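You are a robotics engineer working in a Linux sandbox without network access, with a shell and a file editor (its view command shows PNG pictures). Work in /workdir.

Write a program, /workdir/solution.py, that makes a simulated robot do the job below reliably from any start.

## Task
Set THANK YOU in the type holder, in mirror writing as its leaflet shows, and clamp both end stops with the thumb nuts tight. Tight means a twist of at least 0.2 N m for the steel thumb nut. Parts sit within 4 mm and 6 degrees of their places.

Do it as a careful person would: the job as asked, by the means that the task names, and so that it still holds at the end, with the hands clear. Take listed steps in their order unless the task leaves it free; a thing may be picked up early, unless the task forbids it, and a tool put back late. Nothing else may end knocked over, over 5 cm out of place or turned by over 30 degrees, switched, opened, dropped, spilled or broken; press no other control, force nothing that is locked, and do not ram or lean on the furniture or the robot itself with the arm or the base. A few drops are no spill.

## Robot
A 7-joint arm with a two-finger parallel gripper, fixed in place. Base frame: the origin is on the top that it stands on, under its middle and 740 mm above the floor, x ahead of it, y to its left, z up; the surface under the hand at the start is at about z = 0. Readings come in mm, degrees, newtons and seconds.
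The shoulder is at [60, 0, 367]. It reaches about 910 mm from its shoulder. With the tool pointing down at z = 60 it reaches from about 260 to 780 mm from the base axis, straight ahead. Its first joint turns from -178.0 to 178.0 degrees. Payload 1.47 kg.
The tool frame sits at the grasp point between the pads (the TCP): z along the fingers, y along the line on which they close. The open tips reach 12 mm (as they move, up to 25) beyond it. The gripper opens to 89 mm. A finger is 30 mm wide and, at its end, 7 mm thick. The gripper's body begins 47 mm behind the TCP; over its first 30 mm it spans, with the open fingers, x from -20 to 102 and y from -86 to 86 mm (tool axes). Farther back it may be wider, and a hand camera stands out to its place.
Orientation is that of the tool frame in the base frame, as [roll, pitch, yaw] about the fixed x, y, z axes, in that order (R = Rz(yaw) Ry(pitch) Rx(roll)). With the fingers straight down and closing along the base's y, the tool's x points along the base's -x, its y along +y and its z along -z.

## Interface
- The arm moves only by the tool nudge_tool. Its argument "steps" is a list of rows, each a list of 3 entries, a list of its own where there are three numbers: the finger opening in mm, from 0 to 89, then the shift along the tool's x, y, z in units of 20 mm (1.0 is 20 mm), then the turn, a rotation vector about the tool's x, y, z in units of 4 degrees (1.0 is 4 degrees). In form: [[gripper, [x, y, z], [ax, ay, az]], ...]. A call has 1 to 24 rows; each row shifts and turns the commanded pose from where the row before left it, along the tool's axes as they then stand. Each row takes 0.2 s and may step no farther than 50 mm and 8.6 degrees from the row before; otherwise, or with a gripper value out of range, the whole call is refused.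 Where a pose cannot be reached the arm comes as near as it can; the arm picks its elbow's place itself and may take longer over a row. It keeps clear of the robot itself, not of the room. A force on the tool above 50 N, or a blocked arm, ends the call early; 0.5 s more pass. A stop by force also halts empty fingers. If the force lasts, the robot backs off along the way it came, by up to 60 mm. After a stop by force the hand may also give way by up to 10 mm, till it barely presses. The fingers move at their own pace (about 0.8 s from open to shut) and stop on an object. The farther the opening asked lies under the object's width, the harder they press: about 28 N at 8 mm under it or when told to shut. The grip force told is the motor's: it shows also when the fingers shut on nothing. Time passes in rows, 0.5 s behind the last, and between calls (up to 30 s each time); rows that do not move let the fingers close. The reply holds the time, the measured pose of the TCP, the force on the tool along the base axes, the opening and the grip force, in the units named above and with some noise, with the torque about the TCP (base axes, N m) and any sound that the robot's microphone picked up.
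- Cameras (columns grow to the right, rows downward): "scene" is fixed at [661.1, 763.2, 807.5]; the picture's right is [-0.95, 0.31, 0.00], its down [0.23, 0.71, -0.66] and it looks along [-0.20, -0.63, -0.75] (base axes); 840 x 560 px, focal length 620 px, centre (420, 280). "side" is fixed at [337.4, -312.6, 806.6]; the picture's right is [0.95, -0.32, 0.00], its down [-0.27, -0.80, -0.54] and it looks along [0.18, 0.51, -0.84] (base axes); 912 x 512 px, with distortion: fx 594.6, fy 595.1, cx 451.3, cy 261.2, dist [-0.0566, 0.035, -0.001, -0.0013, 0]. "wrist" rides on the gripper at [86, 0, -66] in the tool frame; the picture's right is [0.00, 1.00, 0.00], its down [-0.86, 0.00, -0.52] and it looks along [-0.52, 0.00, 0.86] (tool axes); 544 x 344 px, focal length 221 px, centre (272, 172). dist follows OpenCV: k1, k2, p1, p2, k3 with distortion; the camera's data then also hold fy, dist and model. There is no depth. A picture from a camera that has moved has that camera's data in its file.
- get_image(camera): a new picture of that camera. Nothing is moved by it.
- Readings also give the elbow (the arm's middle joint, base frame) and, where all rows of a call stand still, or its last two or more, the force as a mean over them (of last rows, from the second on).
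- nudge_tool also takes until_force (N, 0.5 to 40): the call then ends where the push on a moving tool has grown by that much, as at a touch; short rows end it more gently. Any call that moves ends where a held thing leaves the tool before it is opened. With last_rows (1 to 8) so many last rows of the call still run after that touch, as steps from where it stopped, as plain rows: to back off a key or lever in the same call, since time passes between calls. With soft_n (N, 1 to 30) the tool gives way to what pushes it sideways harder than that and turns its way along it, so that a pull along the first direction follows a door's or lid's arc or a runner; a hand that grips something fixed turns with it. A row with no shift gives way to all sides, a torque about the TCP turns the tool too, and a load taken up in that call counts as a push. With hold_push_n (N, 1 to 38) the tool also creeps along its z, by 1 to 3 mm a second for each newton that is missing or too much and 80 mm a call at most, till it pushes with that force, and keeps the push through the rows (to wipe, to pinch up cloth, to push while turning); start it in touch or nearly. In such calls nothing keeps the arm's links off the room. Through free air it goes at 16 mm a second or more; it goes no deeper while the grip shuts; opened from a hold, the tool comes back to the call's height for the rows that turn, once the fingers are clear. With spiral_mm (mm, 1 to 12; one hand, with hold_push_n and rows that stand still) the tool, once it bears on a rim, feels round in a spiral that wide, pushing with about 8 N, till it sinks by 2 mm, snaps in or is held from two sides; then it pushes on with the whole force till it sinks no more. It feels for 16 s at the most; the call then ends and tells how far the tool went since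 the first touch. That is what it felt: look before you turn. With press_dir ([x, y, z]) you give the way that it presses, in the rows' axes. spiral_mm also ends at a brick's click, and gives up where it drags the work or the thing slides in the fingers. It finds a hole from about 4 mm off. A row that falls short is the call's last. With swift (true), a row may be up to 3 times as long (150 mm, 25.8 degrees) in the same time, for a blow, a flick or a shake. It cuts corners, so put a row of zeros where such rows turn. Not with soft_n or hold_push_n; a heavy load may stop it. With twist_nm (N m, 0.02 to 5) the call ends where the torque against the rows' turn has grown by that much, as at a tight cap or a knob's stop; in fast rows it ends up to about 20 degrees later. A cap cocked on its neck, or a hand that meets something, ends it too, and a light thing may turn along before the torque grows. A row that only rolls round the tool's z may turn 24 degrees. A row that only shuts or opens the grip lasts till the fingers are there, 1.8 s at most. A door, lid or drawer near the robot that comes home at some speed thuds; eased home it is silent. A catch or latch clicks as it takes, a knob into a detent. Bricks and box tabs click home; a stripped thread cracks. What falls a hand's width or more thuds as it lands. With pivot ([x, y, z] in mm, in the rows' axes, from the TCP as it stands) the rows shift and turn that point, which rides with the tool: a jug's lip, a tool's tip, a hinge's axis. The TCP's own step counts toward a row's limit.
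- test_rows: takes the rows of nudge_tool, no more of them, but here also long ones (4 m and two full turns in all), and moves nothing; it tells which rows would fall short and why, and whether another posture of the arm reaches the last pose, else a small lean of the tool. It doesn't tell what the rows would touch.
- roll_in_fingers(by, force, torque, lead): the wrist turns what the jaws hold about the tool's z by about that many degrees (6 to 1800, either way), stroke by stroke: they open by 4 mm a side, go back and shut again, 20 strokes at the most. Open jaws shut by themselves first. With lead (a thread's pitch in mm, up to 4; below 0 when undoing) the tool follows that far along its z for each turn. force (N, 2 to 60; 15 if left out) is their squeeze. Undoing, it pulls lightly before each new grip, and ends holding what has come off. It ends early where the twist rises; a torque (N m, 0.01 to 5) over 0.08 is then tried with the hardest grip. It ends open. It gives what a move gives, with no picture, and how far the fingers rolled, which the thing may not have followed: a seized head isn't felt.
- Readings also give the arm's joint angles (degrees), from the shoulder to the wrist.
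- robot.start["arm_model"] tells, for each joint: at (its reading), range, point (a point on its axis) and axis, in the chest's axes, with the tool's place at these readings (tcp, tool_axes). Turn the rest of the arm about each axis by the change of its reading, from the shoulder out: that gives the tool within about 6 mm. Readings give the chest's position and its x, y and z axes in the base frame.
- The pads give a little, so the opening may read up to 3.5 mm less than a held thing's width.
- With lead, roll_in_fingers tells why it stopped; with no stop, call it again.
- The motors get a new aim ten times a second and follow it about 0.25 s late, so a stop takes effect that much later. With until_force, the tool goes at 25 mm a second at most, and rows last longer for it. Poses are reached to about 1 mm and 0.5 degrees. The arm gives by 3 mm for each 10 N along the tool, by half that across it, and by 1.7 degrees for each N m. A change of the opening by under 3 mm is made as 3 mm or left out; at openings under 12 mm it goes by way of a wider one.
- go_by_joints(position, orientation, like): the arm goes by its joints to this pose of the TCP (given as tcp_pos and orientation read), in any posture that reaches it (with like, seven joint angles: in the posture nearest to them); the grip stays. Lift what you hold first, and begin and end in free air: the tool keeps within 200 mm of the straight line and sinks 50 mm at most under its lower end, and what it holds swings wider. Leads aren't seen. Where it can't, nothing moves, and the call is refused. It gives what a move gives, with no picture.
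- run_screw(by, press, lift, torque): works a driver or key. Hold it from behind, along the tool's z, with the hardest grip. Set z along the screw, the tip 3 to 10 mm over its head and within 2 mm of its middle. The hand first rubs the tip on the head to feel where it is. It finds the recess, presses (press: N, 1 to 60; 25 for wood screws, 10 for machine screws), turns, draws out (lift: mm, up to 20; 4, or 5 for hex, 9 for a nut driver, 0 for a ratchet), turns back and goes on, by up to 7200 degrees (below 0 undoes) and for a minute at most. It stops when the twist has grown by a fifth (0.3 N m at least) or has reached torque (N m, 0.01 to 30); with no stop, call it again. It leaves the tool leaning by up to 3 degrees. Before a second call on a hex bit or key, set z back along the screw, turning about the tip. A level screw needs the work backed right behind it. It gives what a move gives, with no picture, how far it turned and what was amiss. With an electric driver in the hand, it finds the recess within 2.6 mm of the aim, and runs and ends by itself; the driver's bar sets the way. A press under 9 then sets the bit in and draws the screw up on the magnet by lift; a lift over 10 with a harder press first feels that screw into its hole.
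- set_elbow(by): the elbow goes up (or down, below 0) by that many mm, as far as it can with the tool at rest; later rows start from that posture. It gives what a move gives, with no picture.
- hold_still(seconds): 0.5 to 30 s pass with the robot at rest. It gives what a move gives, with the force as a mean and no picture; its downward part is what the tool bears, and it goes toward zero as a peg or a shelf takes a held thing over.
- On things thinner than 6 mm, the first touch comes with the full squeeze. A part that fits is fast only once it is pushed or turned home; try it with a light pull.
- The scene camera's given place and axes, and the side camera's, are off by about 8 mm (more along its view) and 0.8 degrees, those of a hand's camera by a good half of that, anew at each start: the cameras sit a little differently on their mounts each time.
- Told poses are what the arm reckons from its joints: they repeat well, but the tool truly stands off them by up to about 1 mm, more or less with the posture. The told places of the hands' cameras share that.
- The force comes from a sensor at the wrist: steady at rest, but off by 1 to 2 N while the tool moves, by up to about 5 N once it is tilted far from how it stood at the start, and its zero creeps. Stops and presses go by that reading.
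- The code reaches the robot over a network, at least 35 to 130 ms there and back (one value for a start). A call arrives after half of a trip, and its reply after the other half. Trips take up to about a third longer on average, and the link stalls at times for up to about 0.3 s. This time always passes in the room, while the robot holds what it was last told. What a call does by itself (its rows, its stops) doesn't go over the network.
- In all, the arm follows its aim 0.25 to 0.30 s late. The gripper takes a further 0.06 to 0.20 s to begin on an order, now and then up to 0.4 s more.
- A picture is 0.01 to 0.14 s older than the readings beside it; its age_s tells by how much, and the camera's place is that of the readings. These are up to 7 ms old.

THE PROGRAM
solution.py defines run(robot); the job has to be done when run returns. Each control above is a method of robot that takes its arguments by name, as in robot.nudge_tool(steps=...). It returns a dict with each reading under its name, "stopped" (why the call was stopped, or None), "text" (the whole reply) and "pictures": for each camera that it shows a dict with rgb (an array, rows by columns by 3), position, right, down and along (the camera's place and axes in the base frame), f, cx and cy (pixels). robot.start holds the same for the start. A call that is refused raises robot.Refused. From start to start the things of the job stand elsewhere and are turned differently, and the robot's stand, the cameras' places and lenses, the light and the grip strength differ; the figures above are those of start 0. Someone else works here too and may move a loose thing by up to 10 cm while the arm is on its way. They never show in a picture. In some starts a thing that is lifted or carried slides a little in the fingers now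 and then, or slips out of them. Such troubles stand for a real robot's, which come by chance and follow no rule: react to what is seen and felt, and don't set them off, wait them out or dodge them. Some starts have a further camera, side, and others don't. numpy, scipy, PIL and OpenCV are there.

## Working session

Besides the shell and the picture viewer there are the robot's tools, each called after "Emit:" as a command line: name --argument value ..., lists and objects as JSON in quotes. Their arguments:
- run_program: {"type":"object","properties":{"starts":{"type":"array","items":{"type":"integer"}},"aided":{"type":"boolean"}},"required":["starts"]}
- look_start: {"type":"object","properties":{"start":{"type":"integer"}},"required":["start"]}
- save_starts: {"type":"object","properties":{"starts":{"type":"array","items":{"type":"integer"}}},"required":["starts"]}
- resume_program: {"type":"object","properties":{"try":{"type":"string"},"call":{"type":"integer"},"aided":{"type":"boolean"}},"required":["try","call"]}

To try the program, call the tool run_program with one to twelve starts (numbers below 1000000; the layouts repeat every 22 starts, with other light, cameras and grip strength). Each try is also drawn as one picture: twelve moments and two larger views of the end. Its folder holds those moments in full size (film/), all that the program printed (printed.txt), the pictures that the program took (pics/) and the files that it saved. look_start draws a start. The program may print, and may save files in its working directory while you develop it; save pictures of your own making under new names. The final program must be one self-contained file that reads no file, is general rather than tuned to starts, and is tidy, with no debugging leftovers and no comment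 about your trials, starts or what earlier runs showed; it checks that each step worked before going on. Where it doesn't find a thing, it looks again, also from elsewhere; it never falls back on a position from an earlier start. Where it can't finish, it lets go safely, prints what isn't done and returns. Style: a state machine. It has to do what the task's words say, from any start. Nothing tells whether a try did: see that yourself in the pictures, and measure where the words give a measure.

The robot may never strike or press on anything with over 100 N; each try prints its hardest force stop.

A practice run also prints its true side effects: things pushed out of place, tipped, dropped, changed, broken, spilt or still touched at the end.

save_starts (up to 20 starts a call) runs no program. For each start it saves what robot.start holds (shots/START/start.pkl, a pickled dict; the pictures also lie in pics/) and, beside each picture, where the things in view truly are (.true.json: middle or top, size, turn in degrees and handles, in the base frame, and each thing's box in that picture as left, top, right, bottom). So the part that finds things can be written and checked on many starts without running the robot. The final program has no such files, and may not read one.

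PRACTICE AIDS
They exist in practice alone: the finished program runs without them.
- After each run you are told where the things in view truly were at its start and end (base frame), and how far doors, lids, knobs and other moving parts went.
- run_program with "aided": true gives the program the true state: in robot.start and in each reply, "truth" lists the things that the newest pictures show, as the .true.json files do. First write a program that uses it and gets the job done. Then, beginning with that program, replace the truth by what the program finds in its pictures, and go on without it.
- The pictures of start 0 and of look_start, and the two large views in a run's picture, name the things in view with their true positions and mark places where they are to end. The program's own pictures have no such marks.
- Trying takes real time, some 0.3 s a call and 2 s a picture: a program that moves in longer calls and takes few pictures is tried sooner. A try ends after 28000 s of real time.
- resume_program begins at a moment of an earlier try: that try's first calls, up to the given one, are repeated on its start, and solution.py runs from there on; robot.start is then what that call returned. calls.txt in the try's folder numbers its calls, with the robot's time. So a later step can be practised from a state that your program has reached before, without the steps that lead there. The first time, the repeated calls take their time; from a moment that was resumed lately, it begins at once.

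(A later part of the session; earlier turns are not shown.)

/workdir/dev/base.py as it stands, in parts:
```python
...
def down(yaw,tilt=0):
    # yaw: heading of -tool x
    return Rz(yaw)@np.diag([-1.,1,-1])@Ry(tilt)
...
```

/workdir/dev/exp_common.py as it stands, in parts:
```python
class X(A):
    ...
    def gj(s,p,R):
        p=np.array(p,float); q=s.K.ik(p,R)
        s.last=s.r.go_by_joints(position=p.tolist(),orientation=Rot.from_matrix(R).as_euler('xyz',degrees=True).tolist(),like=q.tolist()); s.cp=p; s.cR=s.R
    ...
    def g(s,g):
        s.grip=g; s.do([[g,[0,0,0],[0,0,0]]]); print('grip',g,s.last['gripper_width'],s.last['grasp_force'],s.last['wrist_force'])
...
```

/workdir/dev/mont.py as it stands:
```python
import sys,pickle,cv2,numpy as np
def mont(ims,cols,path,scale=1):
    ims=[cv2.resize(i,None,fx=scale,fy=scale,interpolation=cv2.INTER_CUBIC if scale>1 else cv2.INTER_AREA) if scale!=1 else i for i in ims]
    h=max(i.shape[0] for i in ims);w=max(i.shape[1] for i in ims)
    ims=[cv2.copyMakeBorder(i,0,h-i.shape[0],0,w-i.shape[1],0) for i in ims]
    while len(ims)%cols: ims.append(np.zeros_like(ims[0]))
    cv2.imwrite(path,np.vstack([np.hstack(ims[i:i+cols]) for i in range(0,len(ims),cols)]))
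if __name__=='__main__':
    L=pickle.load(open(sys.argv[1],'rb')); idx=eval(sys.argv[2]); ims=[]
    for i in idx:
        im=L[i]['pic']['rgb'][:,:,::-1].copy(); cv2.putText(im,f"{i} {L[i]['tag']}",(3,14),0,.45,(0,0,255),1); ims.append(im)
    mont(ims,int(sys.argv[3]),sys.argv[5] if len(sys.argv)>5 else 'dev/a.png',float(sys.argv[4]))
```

View /workdir/dev/a.png

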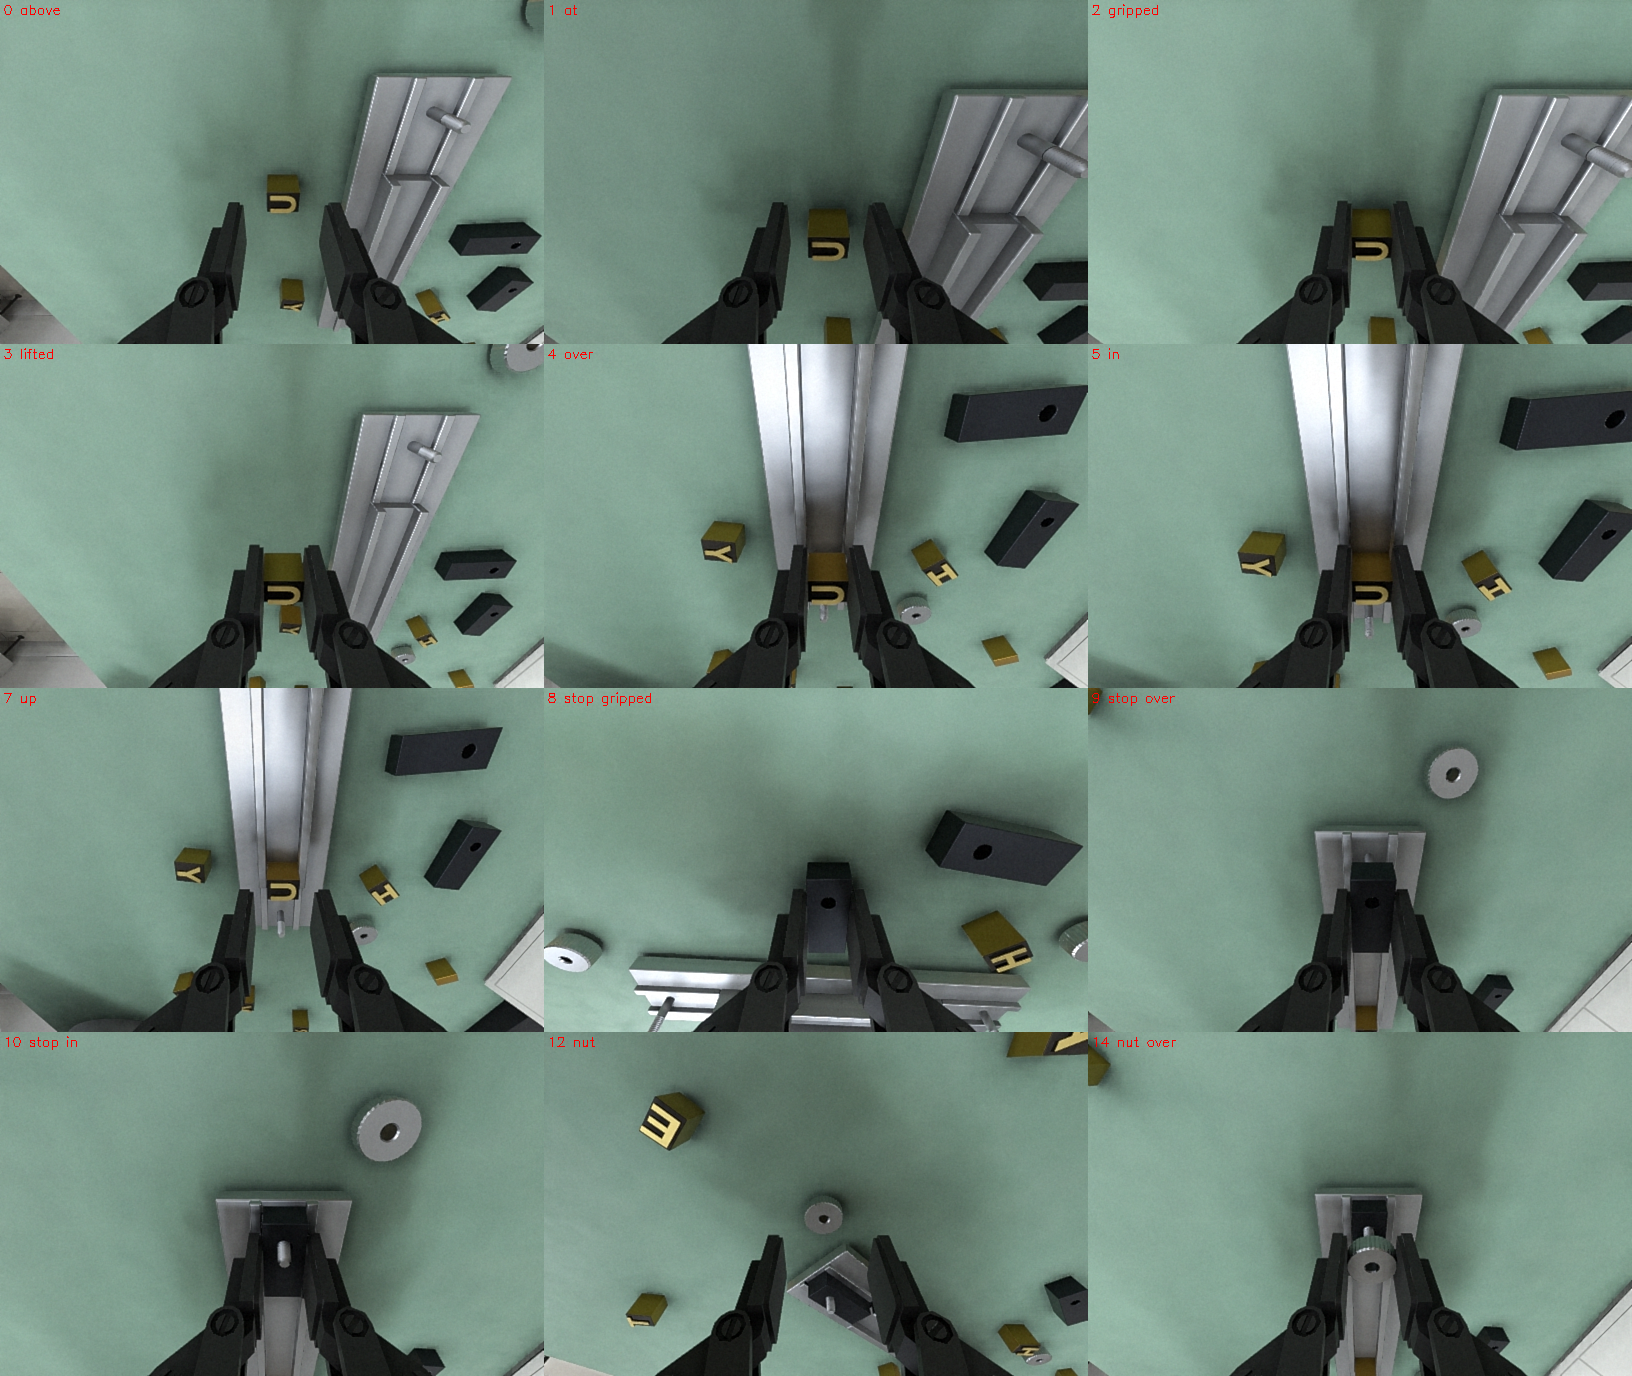

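```bash
cd /workdir; cat > dev/lay.py <<'E'
import json,glob,pickle,numpy as np,collections
LAY=collections.defaultdict(list)
for f in glob.glob('/workdir/shots/*/pics/*.true.json'):
    s=int(f.split('/')[-3])%22
    for t in json.load(open(f))['things']:
        if not any(o['name']==t['name'] and np.linalg.norm(np.subtract(o['centre'],t['centre']))<5 for o in LAY[s]): LAY[s].append(t)
if __name__=='__main__':
    names=collections.Counter(t['name'] for s in LAY for t in LAY[s]); print(names)
    for s in range(22):
        T=LAY[s]; h=[t for t in T if t['name']=='type holder']
        lf=[t for t in T if 'leaflet' in t['name']]
        print(s,len(T),[(t['centre'][:2],t['yaw']) for t in h],[(t['name'],t['centre'][:2],t['yaw']) for t in lf],''.join(sorted(t['name'][7] for t in T if t['name'].startswith('letter'))),sum('nut' in t['name'] for t in T),sum('stop' in t['name'] for t in T),sum('space' in t['name'] for t in T))
E
python3 dev/lay.py
python3 - <<'E'
import sys; sys.path.insert(0,'/workdir/dev')
import cv2
from mont import mont
ims=[]
for s in [0,1,2,3,4,5,8,13,15,17,19,21]:
    im=cv2.imread(f'/workdir/shots/{s}/pics/000_scene.png'); cv2.putText(im,str(s),(5,30),0,1,(0,0,255),2); ims.append(im)
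mont(ims,3,'/workdir/dev/a.png',.72)
E
```

```text
Counter({'black end stop': 44, 'steel thumb nut': 44, 'type holder': 22, 'letter t type': 22, 'letter h type': 22, 'letter a type': 22, 'letter n type': 22, 'letter k type': 22, 'brass space': 22, 'letter y type': 22, 'letter o type': 22, 'letter u type': 22, 'letter e type': 17, 'type leaflet': 14, 'letter v type': 5, 'letter r type': 4, 'stamped proof lid': 2})
0 17 [([488.0, 149.0], -135.0)] [] aehknortuvy 2 2 1
1 17 [([198.0, 399.0], 159.0)] [('type leaflet', [561.0, 336.0], -89.0)] aehknotuvy 2 2 1
2 15 [([123.0, 350.0], -30.0)] [] aehknotuy 2 2 1
3 16 [([190.0, 350.0], -90.0)] [('type leaflet', [498.0, 330.0], -92.0)] aehknotuy 2 2 1
4 16 [([240.0, -141.0], -114.0)] [('type leaflet', [262.0, -528.0], -179.0)] aehknotuy 2 2 1
5 16 [([358.0, 41.0], -143.0)] [('type leaflet', [620.0, -111.0], -139.0)] aehknotuy 2 2 1
6 14 [([88.0, 366.0], -6.0)] [] ahknotuy 2 2 1
7 15 [([108.0, 438.0], -80.0)] [] aehknotuy 2 2 1
8 17 [([222.0, 350.0], 85.0)] [('type leaflet', [517.0, 427.0], -91.0)] ahknortuvy 2 2 1
9 17 [([245.0, 318.0], 85.0)] [('type leaflet', [570.0, 273.0], -89.0)] aehknotuy 2 2 1
10 16 [([240.0, 300.0], -90.0)] [('type leaflet', [569.0, 285.0], -88.0)] aehknotuy 2 2 1
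11 16 [([346.0, 78.0], -135.0)] [('type leaflet', [628.0, -104.0], -136.0)] aehknotuy 2 2 1
12 15 [([240.0, 300.0], -90.0)] [] aehknotuy 2 2 1
13 16 [([176.0, 327.0], -169.0)] [('type leaflet', [571.0, 285.0], -92.0)] ahknortuy 2 2 1
14 16 [([189.0, 282.0], 148.0)] [('type leaflet', [556.0, 309.0], -89.0)] aehknotuy 2 2 1
15 16 [([306.0, 88.0], -60.0)] [('type leaflet', [662.0, -139.0], -137.0)] aehknotuy 2 2 1
16 16 [([142.0, 453.0], -77.0)] [('type leaflet', [559.0, 362.0], -90.0)] ahknortuy 2 2 1
17 15 [([266.0, 376.0], 85.0)] [] ahknotuvy 2 2 1
18 15 [([143.0, 324.0], -49.0)] [] aehknotuy 2 2 1
19 17 [([417.0, 78.0], -135.0)] [('type leaflet', [682.0, -85.0], -139.0)] aehknotuvy 2 2 1
20 15 [([133.0, 424.0], -14.0)] [] aehknotuy 2 2 1
21 17 [([117.0, 264.0], -169.0)] [('type leaflet', [564.0, 372.0], -88.0)] aehknotuy 2 2 1
```

View /workdir/dev/a.png

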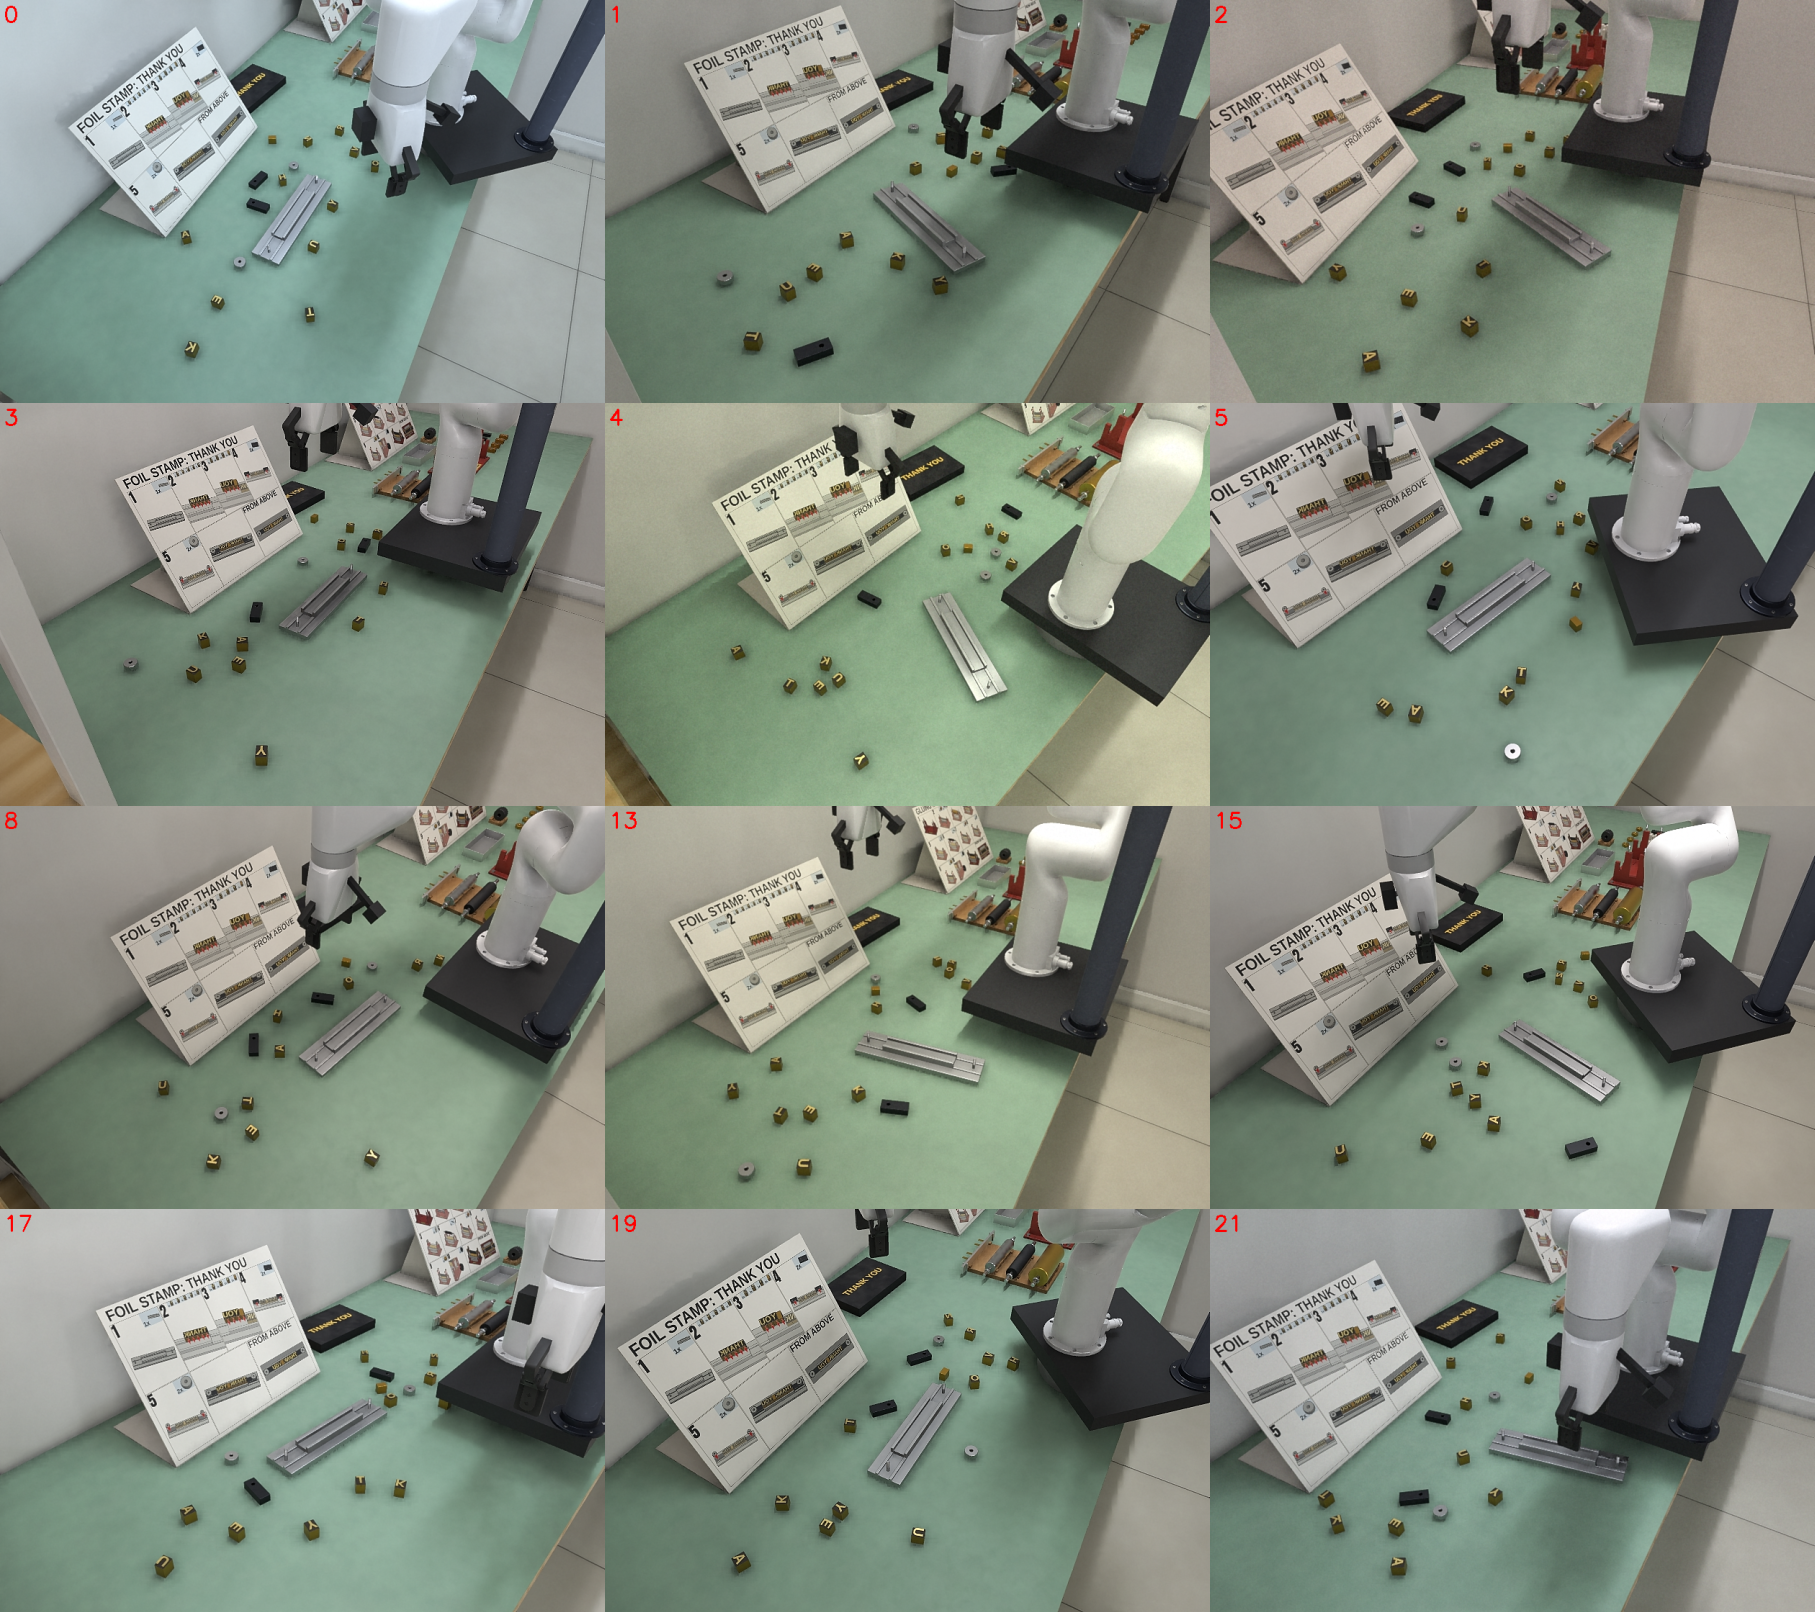

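```bash
cd /workdir; cat dev/base.py dev/kin0.py dev/exp_common.py > solution.py; cat >> solution.py <<'E'
def run(robot):
    a=X(robot); Z=np.array([0,0,1.])
    for yaw in (180,90):
        R=down(yaw); p=np.array([40,380,55.]); a.g(22); a.gj(p,R)
        rows=[[22,(a.cR.T@np.array([0,-8,0])/20).tolist(),[0,0,0]]]*20
        r=robot.test_rows(steps=rows); print(yaw,r.keys(),r['text'])
        R=down(yaw); p=np.array([40,380,35.]); a.gj(p,R)
        r=robot.test_rows(steps=rows); print(yaw,r['text'])
    R=down(90); p=np.array([-60,380,160.]); a.gj(p,R)
    rows=[[22,(a.cR.T@np.array([0,-8,0])/20).tolist(),[0,0,0]]]*24
    r=robot.test_rows(steps=rows); print('pole',r['text'])
    R=down(0); p=np.array([400,0,35.]); a.gj([300,250,200],down(30)); a.gj(p+165*Z,R)
    rows=[[22,[0,0,165/20],[0,0,0]]]+[[22,(a.cR.T@np.array([-10,0,0])/20).tolist(),[0,0,0]]]*23
    r=robot.test_rows(steps=rows); print('near',r['text'])
    print(robot.start['arm_model'])
E
```

```text
(no output)
```

Emit:
run_program --starts '[7]' --aided true

```text
start 7: the program ran to its end; ended at 21 s after 15 calls; force stops 0; side effects: none; picture: runs/011_start7/film.png
truly, at the start (base frame, mm): type holder middle [108.0, 438.0, 19.0], turned -80.0 degrees; letter t type middle [354.0, 493.0, 12.0], turned 135.0 degrees; letter h type middle [376.0, 3.0, 12.0], turned -12.0 degrees; letter a type middle [412.0, 149.0, 12.0], turned -45.0 degrees; letter n type middle [286.0, 4.0, 12.0], turned -168.0 degrees; letter k type middle [454.0, 571.0, 12.0], turned 82.0 degrees; brass space middle [253.0, 234.0, 10.0], turned 121.0 degrees; letter y type middle [272.0, 702.0, 12.0], turned 108.0 degrees; letter o type middle [358.0, 73.0, 12.0], turned 167.0 degrees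; letter u type middle [258.0, 315.0, 12.0], turned 35.0 degrees; black end stop middle [371.0, 309.0, 8.0], turned 170.0 degrees; black end stop middle [300.0, 68.0, 8.0], turned 78.0 degrees; steel thumb nut middle [309.0, 389.0, 7.0], turned 111.0 degrees; steel thumb nut middle [404.0, -122.0, 7.0], turned 180.0 degrees; letter e type middle [270.0, 515.0, 12.0], turned -87.0 degrees
truly, at the end (base frame, mm): type holder middle [108.0, 438.0, 19.0], turned -80.0 degrees; letter t type middle [354.0, 493.0, 12.0], turned 135.0 degrees; letter h type middle [376.0, 3.0, 12.0], turned -12.0 degrees; letter a type middle [412.0, 149.0, 12.0], turned -45.0 degrees; letter n type middle [286.0, 4.0, 12.0], turned -168.0 degrees; letter k type middle [454.0, 571.0, 12.0], turned 82.0 degrees; brass space middle [253.0, 234.0, 10.0], turned 121.0 degrees; letter y type middle [272.0, 702.0, 12.0], turned 108.0 degrees; letter o type middle [358.0, 73.0, 12.0], turned 167.0 degrees; letter u type middle [258.0, 315.0, 12.0], turned 35.0 degrees; black end stop middle [371.0, 309.0, 8.0], turned 170.0 degrees; black end stop middle [300.0, 68.0, 8.0], turned 78.0 degrees; steel thumb nut middle [309.0, 389.0, 7.0], turned 111.0 degrees; steel thumb nut middle [404.0, -122.0, 7.0], turned 180.0 degrees; letter r type middle [270.0, -70.0, 12.0], turned -90.0 degrees; letter v type middle [200.0, -10.0, 12.0], turned -90.0 degrees
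grip 22 21.9 0.2 [0.1, 0.0, 0.0]
180 dict_keys(['stopped', 'text', 'would fall short', 'truth', 'pictures']) would fall short: row 13, 14, 15, 16, 17, 18, 19, 20 (row 13: the arm would meet the robot's body; short by 4.0 mm and 0.0 degrees; no clear posture reaches the last pose from here)
180 would fall short: row 13, 14, 15, 16, 17, 18, 19, 20 (row 13: the arm would meet the robot's body; short by 4.0 mm and 0.0 degrees; no clear posture reaches the last pose from here)
grip 22 21.9 0.1 [0.2, 0.2, 0.0]
90 dict_keys(['stopped', 'text', 'would fall short', 'truth', 'pictures']) would fall short: row 18, 19, 20 (row 18: the arm would meet the robot's body; short by 8.0 mm and 0.0 degrees; no clear posture reaches the last pose from here)
90 would fall short: row 9, 10, 11, 12, 13, 14, 15, 16, 17, 18, 19, 20 (row 9: the arm would meet the robot's body; short by 6.0 mm and 0.0 degrees; no clear posture reaches the last pose from here; it does with the tool turned by [-30.0, 0.0, 0.0] degrees about the base axes)
pole would fall short: row 20, 21, 22, 23, 24 (row 20: the arm would meet the robot's body; short by 8.0 mm and 0.0 degrees; no clear posture reaches the last pose from here)
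near would fall short: row 17, 18, 19, 20, 21, 22, 23, 24 (row 17: the arm would meet the robot's body; short by 13.0 mm and 0.0 degrees; no clear posture reaches the last pose from here)
{'at': [76.1, -20.88, 6.3, 136.59, 2.48, 64.21, -99.1], 'range': [[-175.0, 175.0], [-116.0, 118.0], [-175.0, 175.0], [-3.0, 181.0], [-175.0, 175.0], [-95.0, 178.0], [-175.0, 175.0]], 'point': [[60.0, 0.0, 0.0], [60.0, 0.0, 0.0], [34.9, -101.4, 273.8], [41.0, -52.7, 292.4], [91.8, 285.6, 213.0], [91.8, 285.6, 213.0], [103.8, 360.6, 116.0]], 'axis': [[0.0, 0.0, 1.0], [-0.9707, 0.2402, 0.0], [-0.0856, -0.346, 0.9343], [-0.9895, 0.1393, -0.0391], [0.1423, 0.889, -0.4353], [-0.9874, 0.158, -0.0002], [0.0001, -0.0002, -1.0]], 'slides': [False, False, False, False, False, False, False], 'tcp': [103.8, 360.6, -33.8], 'tool_axes': [[-1.0, -0.0002, -0.0001], [-0.0002, 1.0, -0.0002], [0.0001, -0.0002, -1.0]]}
```

```bash
cd /workdir; cat dev/base.py dev/kin0.py dev/exp_common.py > solution.py; cat >> solution.py <<'E'
import re
def run(robot):
    a=X(robot); Z=np.array([0,0,1.])
    def probe(g,p,R,d,step=5):
        rows=[[g,(a.cR.T@(p-a.cp)/20).tolist(),(np.degrees(Rot.from_matrix(a.cR.T@R).as_rotvec())/4).tolist()]]+[[g,(R.T@np.array(d)*step/20).tolist(),[0,0,0]]]*23
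        t=robot.test_rows(steps=rows)['text']
        m=re.search(r'row (\d+): ([^;]*); short by ([\d.]+) mm',t)
        if not m: return None,t[:60]
        return p+np.array(d)*(step*(int(m[1])-1)-float(m[3])),m[2]
    for g in (24,45):
      a.g(g)
      for yaw in (180,270,100,135):
        a.gj([40,345,130],down(yaw)); out=[]
        for z in (25,35,45,55,62,70,80,90,100,110):
            q,why=probe(g,np.array([40,335.,z]),down(yaw),[0,-1,0])
            out.append((z,None if q is None else round(q[1]-215,1),why[:30] if 'body' not in why else ''))
        print(g,yaw,out)
    a.g(24)
    for x in (-140,-120,-100,-80,-60,-40,-20):
        a.gj([x,380,200],down(270)); print('pole',x,probe(24,np.array([x,330.,200]),down(270),[0,-1,0]))
    a.gj([250,300,200],down(180))
    for y in (-200,-150,-100,-50,0,50,100,150,200,250):
        a.gj([330,y,200],down(180)); print('front',y,[probe(24,np.array([320.,y,z]),down(180),[-1,0,0],8) for z in (35,60,150)])
E
```

```text
(no output)
```

Emit:
run_program --starts '[7]' --aided true

```text
start 7: the program crashed; ended at 31 s after 92 calls; force stops 0; side effects: none; picture: runs/012_start7/film.png
truly, at the start (base frame, mm): type holder middle [108.0, 438.0, 19.0], turned -80.0 degrees; letter t type middle [354.0, 493.0, 12.0], turned 135.0 degrees; letter h type middle [376.0, 3.0, 12.0], turned -12.0 degrees; letter a type middle [412.0, 149.0, 12.0], turned -45.0 degrees; letter n type middle [286.0, 4.0, 12.0], turned -168.0 degrees; letter k type middle [454.0, 571.0, 12.0], turned 82.0 degrees; brass space middle [253.0, 234.0, 10.0], turned 121.0 degrees; letter y type middle [272.0, 702.0, 12.0], turned 108.0 degrees; letter o type middle [358.0, 73.0, 12.0], turned 167.0 degrees; letter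 u type middle [258.0, 315.0, 12.0], turned 35.0 degrees; black end stop middle [371.0, 309.0, 8.0], turned 170.0 degrees; black end stop middle [300.0, 68.0, 8.0], turned 78.0 degrees; steel thumb nut middle [309.0, 389.0, 7.0], turned 111.0 degrees; steel thumb nut middle [404.0, -122.0, 7.0], turned 180.0 degrees; letter e type middle [270.0, 515.0, 12.0], turned -87.0 degrees
truly, at the end (base frame, mm): type holder middle [108.0, 438.0, 19.0], turned -80.0 degrees; letter t type middle [354.0, 493.0, 12.0], turned 135.0 degrees; letter h type middle [376.0, 3.0, 12.0], turned -12.0 degrees; letter a type middle [412.0, 149.0, 12.0], turned -45.0 degrees; letter n type middle [286.0, 4.0, 12.0], turned -168.0 degrees; letter k type middle [454.0, 571.0, 12.0], turned 82.0 degrees; brass space middle [253.0, 234.0, 10.0], turned 121.0 degrees; letter y type middle [272.0, 702.0, 12.0], turned 108.0 degrees; letter o type middle [358.0, 73.0, 12.0], turned 167.0 degrees; letter u type middle [258.0, 315.0, 12.0], turned 35.0 degrees; black end stop middle [371.0, 309.0, 8.0], turned 170.0 degrees; black end stop middle [300.0, 68.0, 8.0], turned 78.0 degrees; steel thumb nut middle [309.0, 389.0, 7.0], turned 111.0 degrees; steel thumb nut middle [404.0, -122.0, 7.0], turned 180.0 degrees; letter e type middle [270.0, 515.0, 12.0], turned -87.0 degrees; letter v type middle [200.0, -10.0, 12.0], turned -90.0 degrees
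35 [(25, np.float64(82.0), ''), (35, np.float64(78.0), ''), (45, np.float64(51.0), ''), (55, np.float64(50.0), ''), (62, np.float64(48.0), ''), (70, np.float64(37.0), ''), (80, np.float64(31.0), ''), (90, np.float64(25.0), ''), (100, np.float64(25.0), ''), (110, np.float64(25.0), '')]
grip 45 44.7 0.0 [0.0, 0.4, 0.1]
45 180 [(25, np.float64(74.0), ''), (35, np.float64(74.0), ''), (45, np.float64(74.0), ''), (55, np.float64(72.0), ''), (62, np.float64(65.0), ''), (70, np.float64(54.0), ''), (80, np.float64(44.0), ''), (90, np.float64(39.0), ''), (100, np.float64(39.0), ''), (110, np.float64(39.0), '')]
45 270 [(25, np.float64(27.0), ''), (35, np.float64(25.0), ''), (45, np.float64(23.0), ''), (55, np.float64(20.0), ''), (62, np.float64(18.0), ''), (70, np.float64(18.0), ''), (80, np.float64(18.0), ''), (90, np.float64(15.0), ''), (100, np.float64(15.0), ''), (110, np.float64(15.0), '')]
45 100 [(25, np.float64(105.0), ''), (35, np.float64(99.0), ''), (45, np.float64(36.0), ''), (55, np.float64(36.0), ''), (62, np.float64(22.0), ''), (70, np.float64(22.0), ''), (80, np.float64(22.0), ''), (90, np.float64(20.0), ''), (100, np.float64(20.0), ''), (110, np.float64(20.0), '')]
45 135 [(25, np.float64(82.0), ''), (35, np.float64(78.0), ''), (45, np.float64(56.0), ''), (55, np.float64(55.0), ''), (62, np.float64(49.0), ''), (70, np.float64(43.0), ''), (80, np.float64(38.0), ''), (90, np.float64(33.0), ''), (100, np.float64(33.0), ''), (110, np.float64(33.0), '')]
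grip 24 24.0 0.0 [-0.1, 0.0, 0.0]
Traceback (most recent call last):
  File "solution.py", line 104, in run
    a.gj([x,380,200],down(270)); print('pole',x,probe(24,np.array([x,330.,200]),down(270),[0,-1,0]))
    ~~~~^^^^^^^^^^^^^^^^^^^^^^^
  File "solution.py", line 73, in gj
    s.last=s.r.go_by_joints(position=p.tolist(),orientation=Rot.from_matrix(R).as_euler('xyz',degrees=True).tolist(),like=q.tolist()); s.cp=p; s.cR=s.R
           ~~~~~~~~~~~~~~~~^^^^^^^^^^^^^^^^^^^^^^^^^^^^^^^^^^^^^^^^^^^^^^^^^^^^^^^^^^^^^^^^^^^^^^^^^^^^^^^^^^^^^^^^^^^^^^^^^^^^^^^^^^
Refused: it found no way there; nothing moved
```

```bash
cd /workdir; sed 's/np.float64//g; s/, '"''"'//g' runs/012_start7/printed.txt | head -12; python3 dev/mont.py runs/005_start0/log.pkl "[0,1,4,5]" 2 1; python3 - <<'E'
import pickle,cv2,sys
sys.path.insert(0,'/workdir/dev')
from mont import mont
L=pickle.load(open('/workdir/runs/005_start0/log.pkl','rb'))
print([ (d['tag'],d.get('st',{}).get('tcp_pos')) for d in L[:8]])
E
```

```text
grip 24 24.0 0.2 [0.0, 0.0, 0.0]
24 180 [(25, (65.0)), (35, (66.0)), (45, (66.0)), (55, (66.0)), (62, (63.0)), (70, (49.0)), (80, (36.0)), (90, (28.0)), (100, (28.0)), (110, (28.0))]
24 270 [(25, (27.0)), (35, (25.0)), (45, (23.0)), (55, (20.0)), (62, (18.0)), (70, (18.0)), (80, (18.0)), (90, (15.0)), (100, (15.0)), (110, (15.0))]
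24 100 [(25, (105.0)), (35, (99.0)), (45, (36.0)), (55, (36.0)), (62, (20.0)), (70, (20.0)), (80, (20.0)), (90, (20.0)), (100, (20.0)), (110, (20.0))]
24 135 [(25, (82.0)), (35, (78.0)), (45, (51.0)), (55, (50.0)), (62, (48.0)), (70, (37.0)), (80, (31.0)), (90, (25.0)), (100, (25.0)), (110, (25.0))]
grip 45 44.7 0.0 [0.0, 0.4, 0.1]
45 180 [(25, (74.0)), (35, (74.0)), (45, (74.0)), (55, (72.0)), (62, (65.0)), (70, (54.0)), (80, (44.0)), (90, (39.0)), (100, (39.0)), (110, (39.0))]
45 270 [(25, (27.0)), (35, (25.0)), (45, (23.0)), (55, (20.0)), (62, (18.0)), (70, (18.0)), (80, (18.0)), (90, (15.0)), (100, (15.0)), (110, (15.0))]
45 100 [(25, (105.0)), (35, (99.0)), (45, (36.0)), (55, (36.0)), (62, (22.0)), (70, (22.0)), (80, (22.0)), (90, (20.0)), (100, (20.0)), (110, (20.0))]
45 135 [(25, (82.0)), (35, (78.0)), (45, (56.0)), (55, (55.0)), (62, (49.0)), (70, (43.0)), (80, (38.0)), (90, (33.0)), (100, (33.0)), (110, (33.0))]
grip 24 24.0 0.0 [-0.1, 0.0, 0.0]
Traceback (most recent call last):
[('hand89_65', [499.8, 399.7, 420.5]), ('hand89_155', [499.9, 400.1, 420.2]), ('hand89_245', [500.0, 400.3, 420.0]), ('hand89_335', [499.7, 400.0, 420.0]), ('hand30_65', [500.2, 399.7, 419.7]), ('hand30_155', [500.3, 399.8, 419.8]), ('hand30_245', [499.7, 400.4, 419.9]), ('hand30_335', [499.8, 400.3, 419.5])]
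```

```bash
cd /workdir; python3 - <<'E'
import pickle,glob,numpy as np,sys
sys.path.insert(0,'dev')
from lay import LAY
for s in sorted(int(x.split('/')[1]) for x in glob.glob('shots/*/start.pkl')):
    d=pickle.load(open(f'shots/{s}/start.pkl','rb')); o=[]
    for c,p in d['pictures'].items():
        im=p['rgb'].reshape(-1,3).astype(float)+1; m=(im[:,1]>im[:,0]*1.08)&(im[:,1]>50)
        t=np.median(im[m],0) if m.sum()>100 else np.zeros(3)
        o.append(f"{c[:2]} {p['rgb'].shape[1]}x{p['rgb'].shape[0]} f{p['f']:.0f} {p.get('model','')} {t.round()} {m.mean():.2f}")
    print(s,np.round(d['tcp_pos']),' | '.join(o))
print(pickle.load(open('shots/0/start.pkl','rb'))['pictures']['wrist'].keys())
for s in range(22):
    T=LAY[s]; az=[np.degrees(np.arctan2(t['centre'][1],t['centre'][0]-60)) for t in T if 'leaflet' not in t['name'] and 'lid' not in t['name']]
    lf=[np.degrees(np.arctan2(t['centre'][1],t['centre'][0]-60)) for t in T if 'leaflet' in t['name']]
    print(s,round(min(az)),round(max(az)),np.round(lf),end=' | ')
E
```

```text
0 [390. 329. 308.] sc 840x560 f620  [120. 155. 144.] 0.49 | wr 544x344 f221  [118. 146. 132.] 0.53 | si 912x512 f595 radial [124. 156. 142.] 0.37
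1 [ 82. 462. 263.] sc 840x560 f746  [108. 131. 112.] 0.47 | wr 544x344 f221  [121. 139. 116.] 0.68 | si 912x512 f531 radial [113. 129. 108.] 0.21
2 [141. 449. 344.] sc 840x560 f696  [122. 140. 119.] 0.40 | wr 544x344 f221  [117. 139. 120.] 0.56 | si 912x512 f651 radial [118. 141. 122.] 0.21
3 [205. 383. 334.] sc 840x560 f664  [117. 139. 121.] 0.42 | wr 544x344 f221  [108. 136. 122.] 0.55 | si 912x512 f475 radial [130. 147. 127.] 0.24
4 [ 248. -391.  296.] sc 840x560 f678  [134. 164. 130.] 0.46 | wr 544x344 f221  [135. 161. 141.] 0.38 | si 912x512 f619 radial [132. 162. 143.] 0.29
5 [ 523. -109.  249.] sc 840x560 f732  [121. 145. 128.] 0.50 | wr 544x344 f221  [106. 127. 109.] 0.34 | si 912x512 f508 radial [103. 129. 114.] 0.21
6 [-72. 420. 320.] sc 840x560 f769  [119. 145. 121.] 0.43 | wr 544x344 f221  [117. 138. 111.] 0.50 | si 912x512 f651 radial [116. 141. 121.] 0.20
7 [104. 360. 333.] sc 840x560 f741  [113. 134. 112.] 0.53 | wr 544x344 f221  [131. 154. 132.] 0.54 | si 912x512 f639 radial [121. 145. 125.] 0.33
8 [306. 342. 246.] sc 840x560 f652  [118. 137. 115.] 0.45 | wr 544x344 f221  [111. 132. 111.] 0.48 | si 912x512 f549 radial [122. 138. 113.] 0.23
9 [493. 158. 244.] sc 840x560 f642  [124. 160. 148.] 0.57 | wr 544x344 f221  [130. 158. 143.] 0.35 | si 912x512 f556 radial [124. 158. 150.] 0.44
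10 [284. 362. 325.] sc 840x560 f769  [121. 146. 129.] 0.48 | wr 544x344 f221  [116. 139. 119.] 0.56 | si 912x512 f626 radial [112. 131. 111.] 0.25
11 [350. 362. 265.] sc 840x560 f769  [112. 140. 126.] 0.41 | wr 544x344 f221  [ 96. 121. 108.] 0.53 | si 912x512 f561 radial [102. 128. 116.] 0.30
12 [ 79. 518. 270.] sc 840x560 f616  [115. 144. 127.] 0.33 | wr 544x344 f221  [108. 142. 129.] 0.74 | si 912x512 f492 radial [120. 151. 136.] 0.26
13 [444. 133. 319.] sc 840x560 f654  [136. 160. 129.] 0.39 | wr 544x344 f221  [140. 164. 136.] 0.44 | si 912x512 f651 radial [126. 146. 119.] 0.21
14 [302. 356. 278.] sc 840x560 f681  [106. 125. 105.] 0.35 | wr 544x344 f221  [ 86. 105.  91.] 0.55 | si 912x512 f537 radial [105. 127. 110.] 0.20
15 [532. -48. 246.] sc 840x560 f682  [127. 149. 127.] 0.40 | wr 544x344 f221  [127. 146. 130.] 0.45 | si 912x512 f534 radial [131. 146. 122.] 0.35
16 [453. 283. 271.] sc 840x560 f684  [119. 139. 118.] 0.41 | wr 544x344 f221  [104. 126. 110.] 0.40 | si 912x512 f533 radial [118. 139. 120.] 0.22
17 [-87. 395. 276.] sc 840x560 f754  [128. 157. 139.] 0.47 | wr 544x344 f221  [129. 149. 129.] 0.51 | si 912x512 f651 radial [105. 129. 115.] 0.45
18 [ 17. 451. 306.] sc 840x560 f618  [107. 134. 119.] 0.37 | wr 544x344 f221  [124. 147. 127.] 0.58 | si 912x512 f651 radial [117. 145. 126.] 0.19
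19 [454. -91. 335.] sc 840x560 f751  [115. 141. 122.] 0.48 | wr 544x344 f221  [118. 153. 138.] 0.59 | si 912x512 f486 radial [130. 154. 148.] 0.66
20 [110. 396. 338.] sc 840x560 f769  [129. 150. 127.] 0.35 | wr 544x344 f221  [117. 139. 119.] 0.54 | si 912x512 f516 radial [125. 141. 120.] 0.31
21 [ 14. 416. 241.] sc 840x560 f724  [116. 143. 128.] 0.39 | wr 544x344 f221  [125. 159. 140.] 0.69 | si 912x512 f475 radial [133. 166. 151.] 0.30
22 [403.  75. 350.] sc 840x560 f650  [111. 128. 103.] 0.39 | wr 544x344 f221  [127. 150. 124.] 0.55 | si 912x512 f651 radial [131. 152. 123.] 0.39
43 [489. 214. 250.] sc 840x560 f759  [134. 153. 129.] 0.39 | wr 544x344 f221  [119. 137. 113.] 0.35 | si 912x512 f651 radial [120. 144. 125.] 0.13
1000 [ 11. 493. 272.] sc 840x560 f769  [109. 130. 112.] 0.36 | wr 544x344 f221  [123. 143. 123.] 0.65 | si 912x512 f651 radial [65. 82. 72.] 0.33
1001 [460.  31. 317.] sc 840x560 f769  [124. 156. 136.] 0.53 | wr 544x344 f221  [102. 126. 111.] 0.45 | si 912x512 f533 radial [120. 149. 130.] 0.32
2013 [442. 300. 310.] sc 840x560 f766  [120. 148. 127.] 0.39 | wr 544x344 f221  [ 99. 121. 105.] 0.51 | si 912x512 f569 radial [103. 126. 110.] 0.24
3001 [-52. 508. 247.] sc 840x560 f769  [124. 146. 124.] 0.40 | wr 544x344 f221  [116. 142. 124.] 0.53 | si 912x512 f522 radial [135. 153. 131.] 0.22
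4005 [283. 339. 242.] sc 840x560 f698  [ 98. 120. 105.] 0.48 | wr 544x344 f221  [ 90. 110.  97.] 0.62 | si 912x512 f540 radial [123. 145. 128.] 0.31
5002 [105. 353. 262.] sc 840x560 f693  [110. 134. 122.] 0.46 | wr 544x344 f221  [115. 141. 127.] 0.60 | si 912x512 f525 radial [126. 154. 141.] 0.20
6003 [352. 308. 285.] sc 840x560 f702  [ 94. 120. 114.] 0.44 | wr 544x344 f221  [115. 146. 137.] 0.51 | si 912x512 f453 radial [106. 131. 120.] 0.21
7007 [447. 292. 311.] sc 840x560 f769  [125. 145. 123.] 0.42 | wr 544x344 f221  [126. 145. 123.] 0.49 | si 912x512 f591 radial [115. 129. 108.] 0.22
dict_keys(['position', 'right', 'down', 'along', 'f', 'cx', 'cy', 'age_s', 'rgb'])
0 -24 40 [] | 1 17 87 [34.] | 2 11 81 [] | 3 6 89 [37.] | 4 -126 -12 [-69.] | 5 -71 50 [-11.] | 6 22 93 [] | 7 -20 84 [] | 8 13 94 [43.] | 9 -4 86 [28.] | 10 3 84 [29.] | 11 -36 42 [-10.] | 12 -14 88 [] | 13 -5 79 [29.] | 14 -13 86 [32.] | 15 -80 47 [-13.] | 16 8 84 [36.] | 17 1 87 [] | 18 -9 97 [] | 19 -52 35 [-8.] | 20 10 99 [] | 21 -8 78 [36.] | 
```

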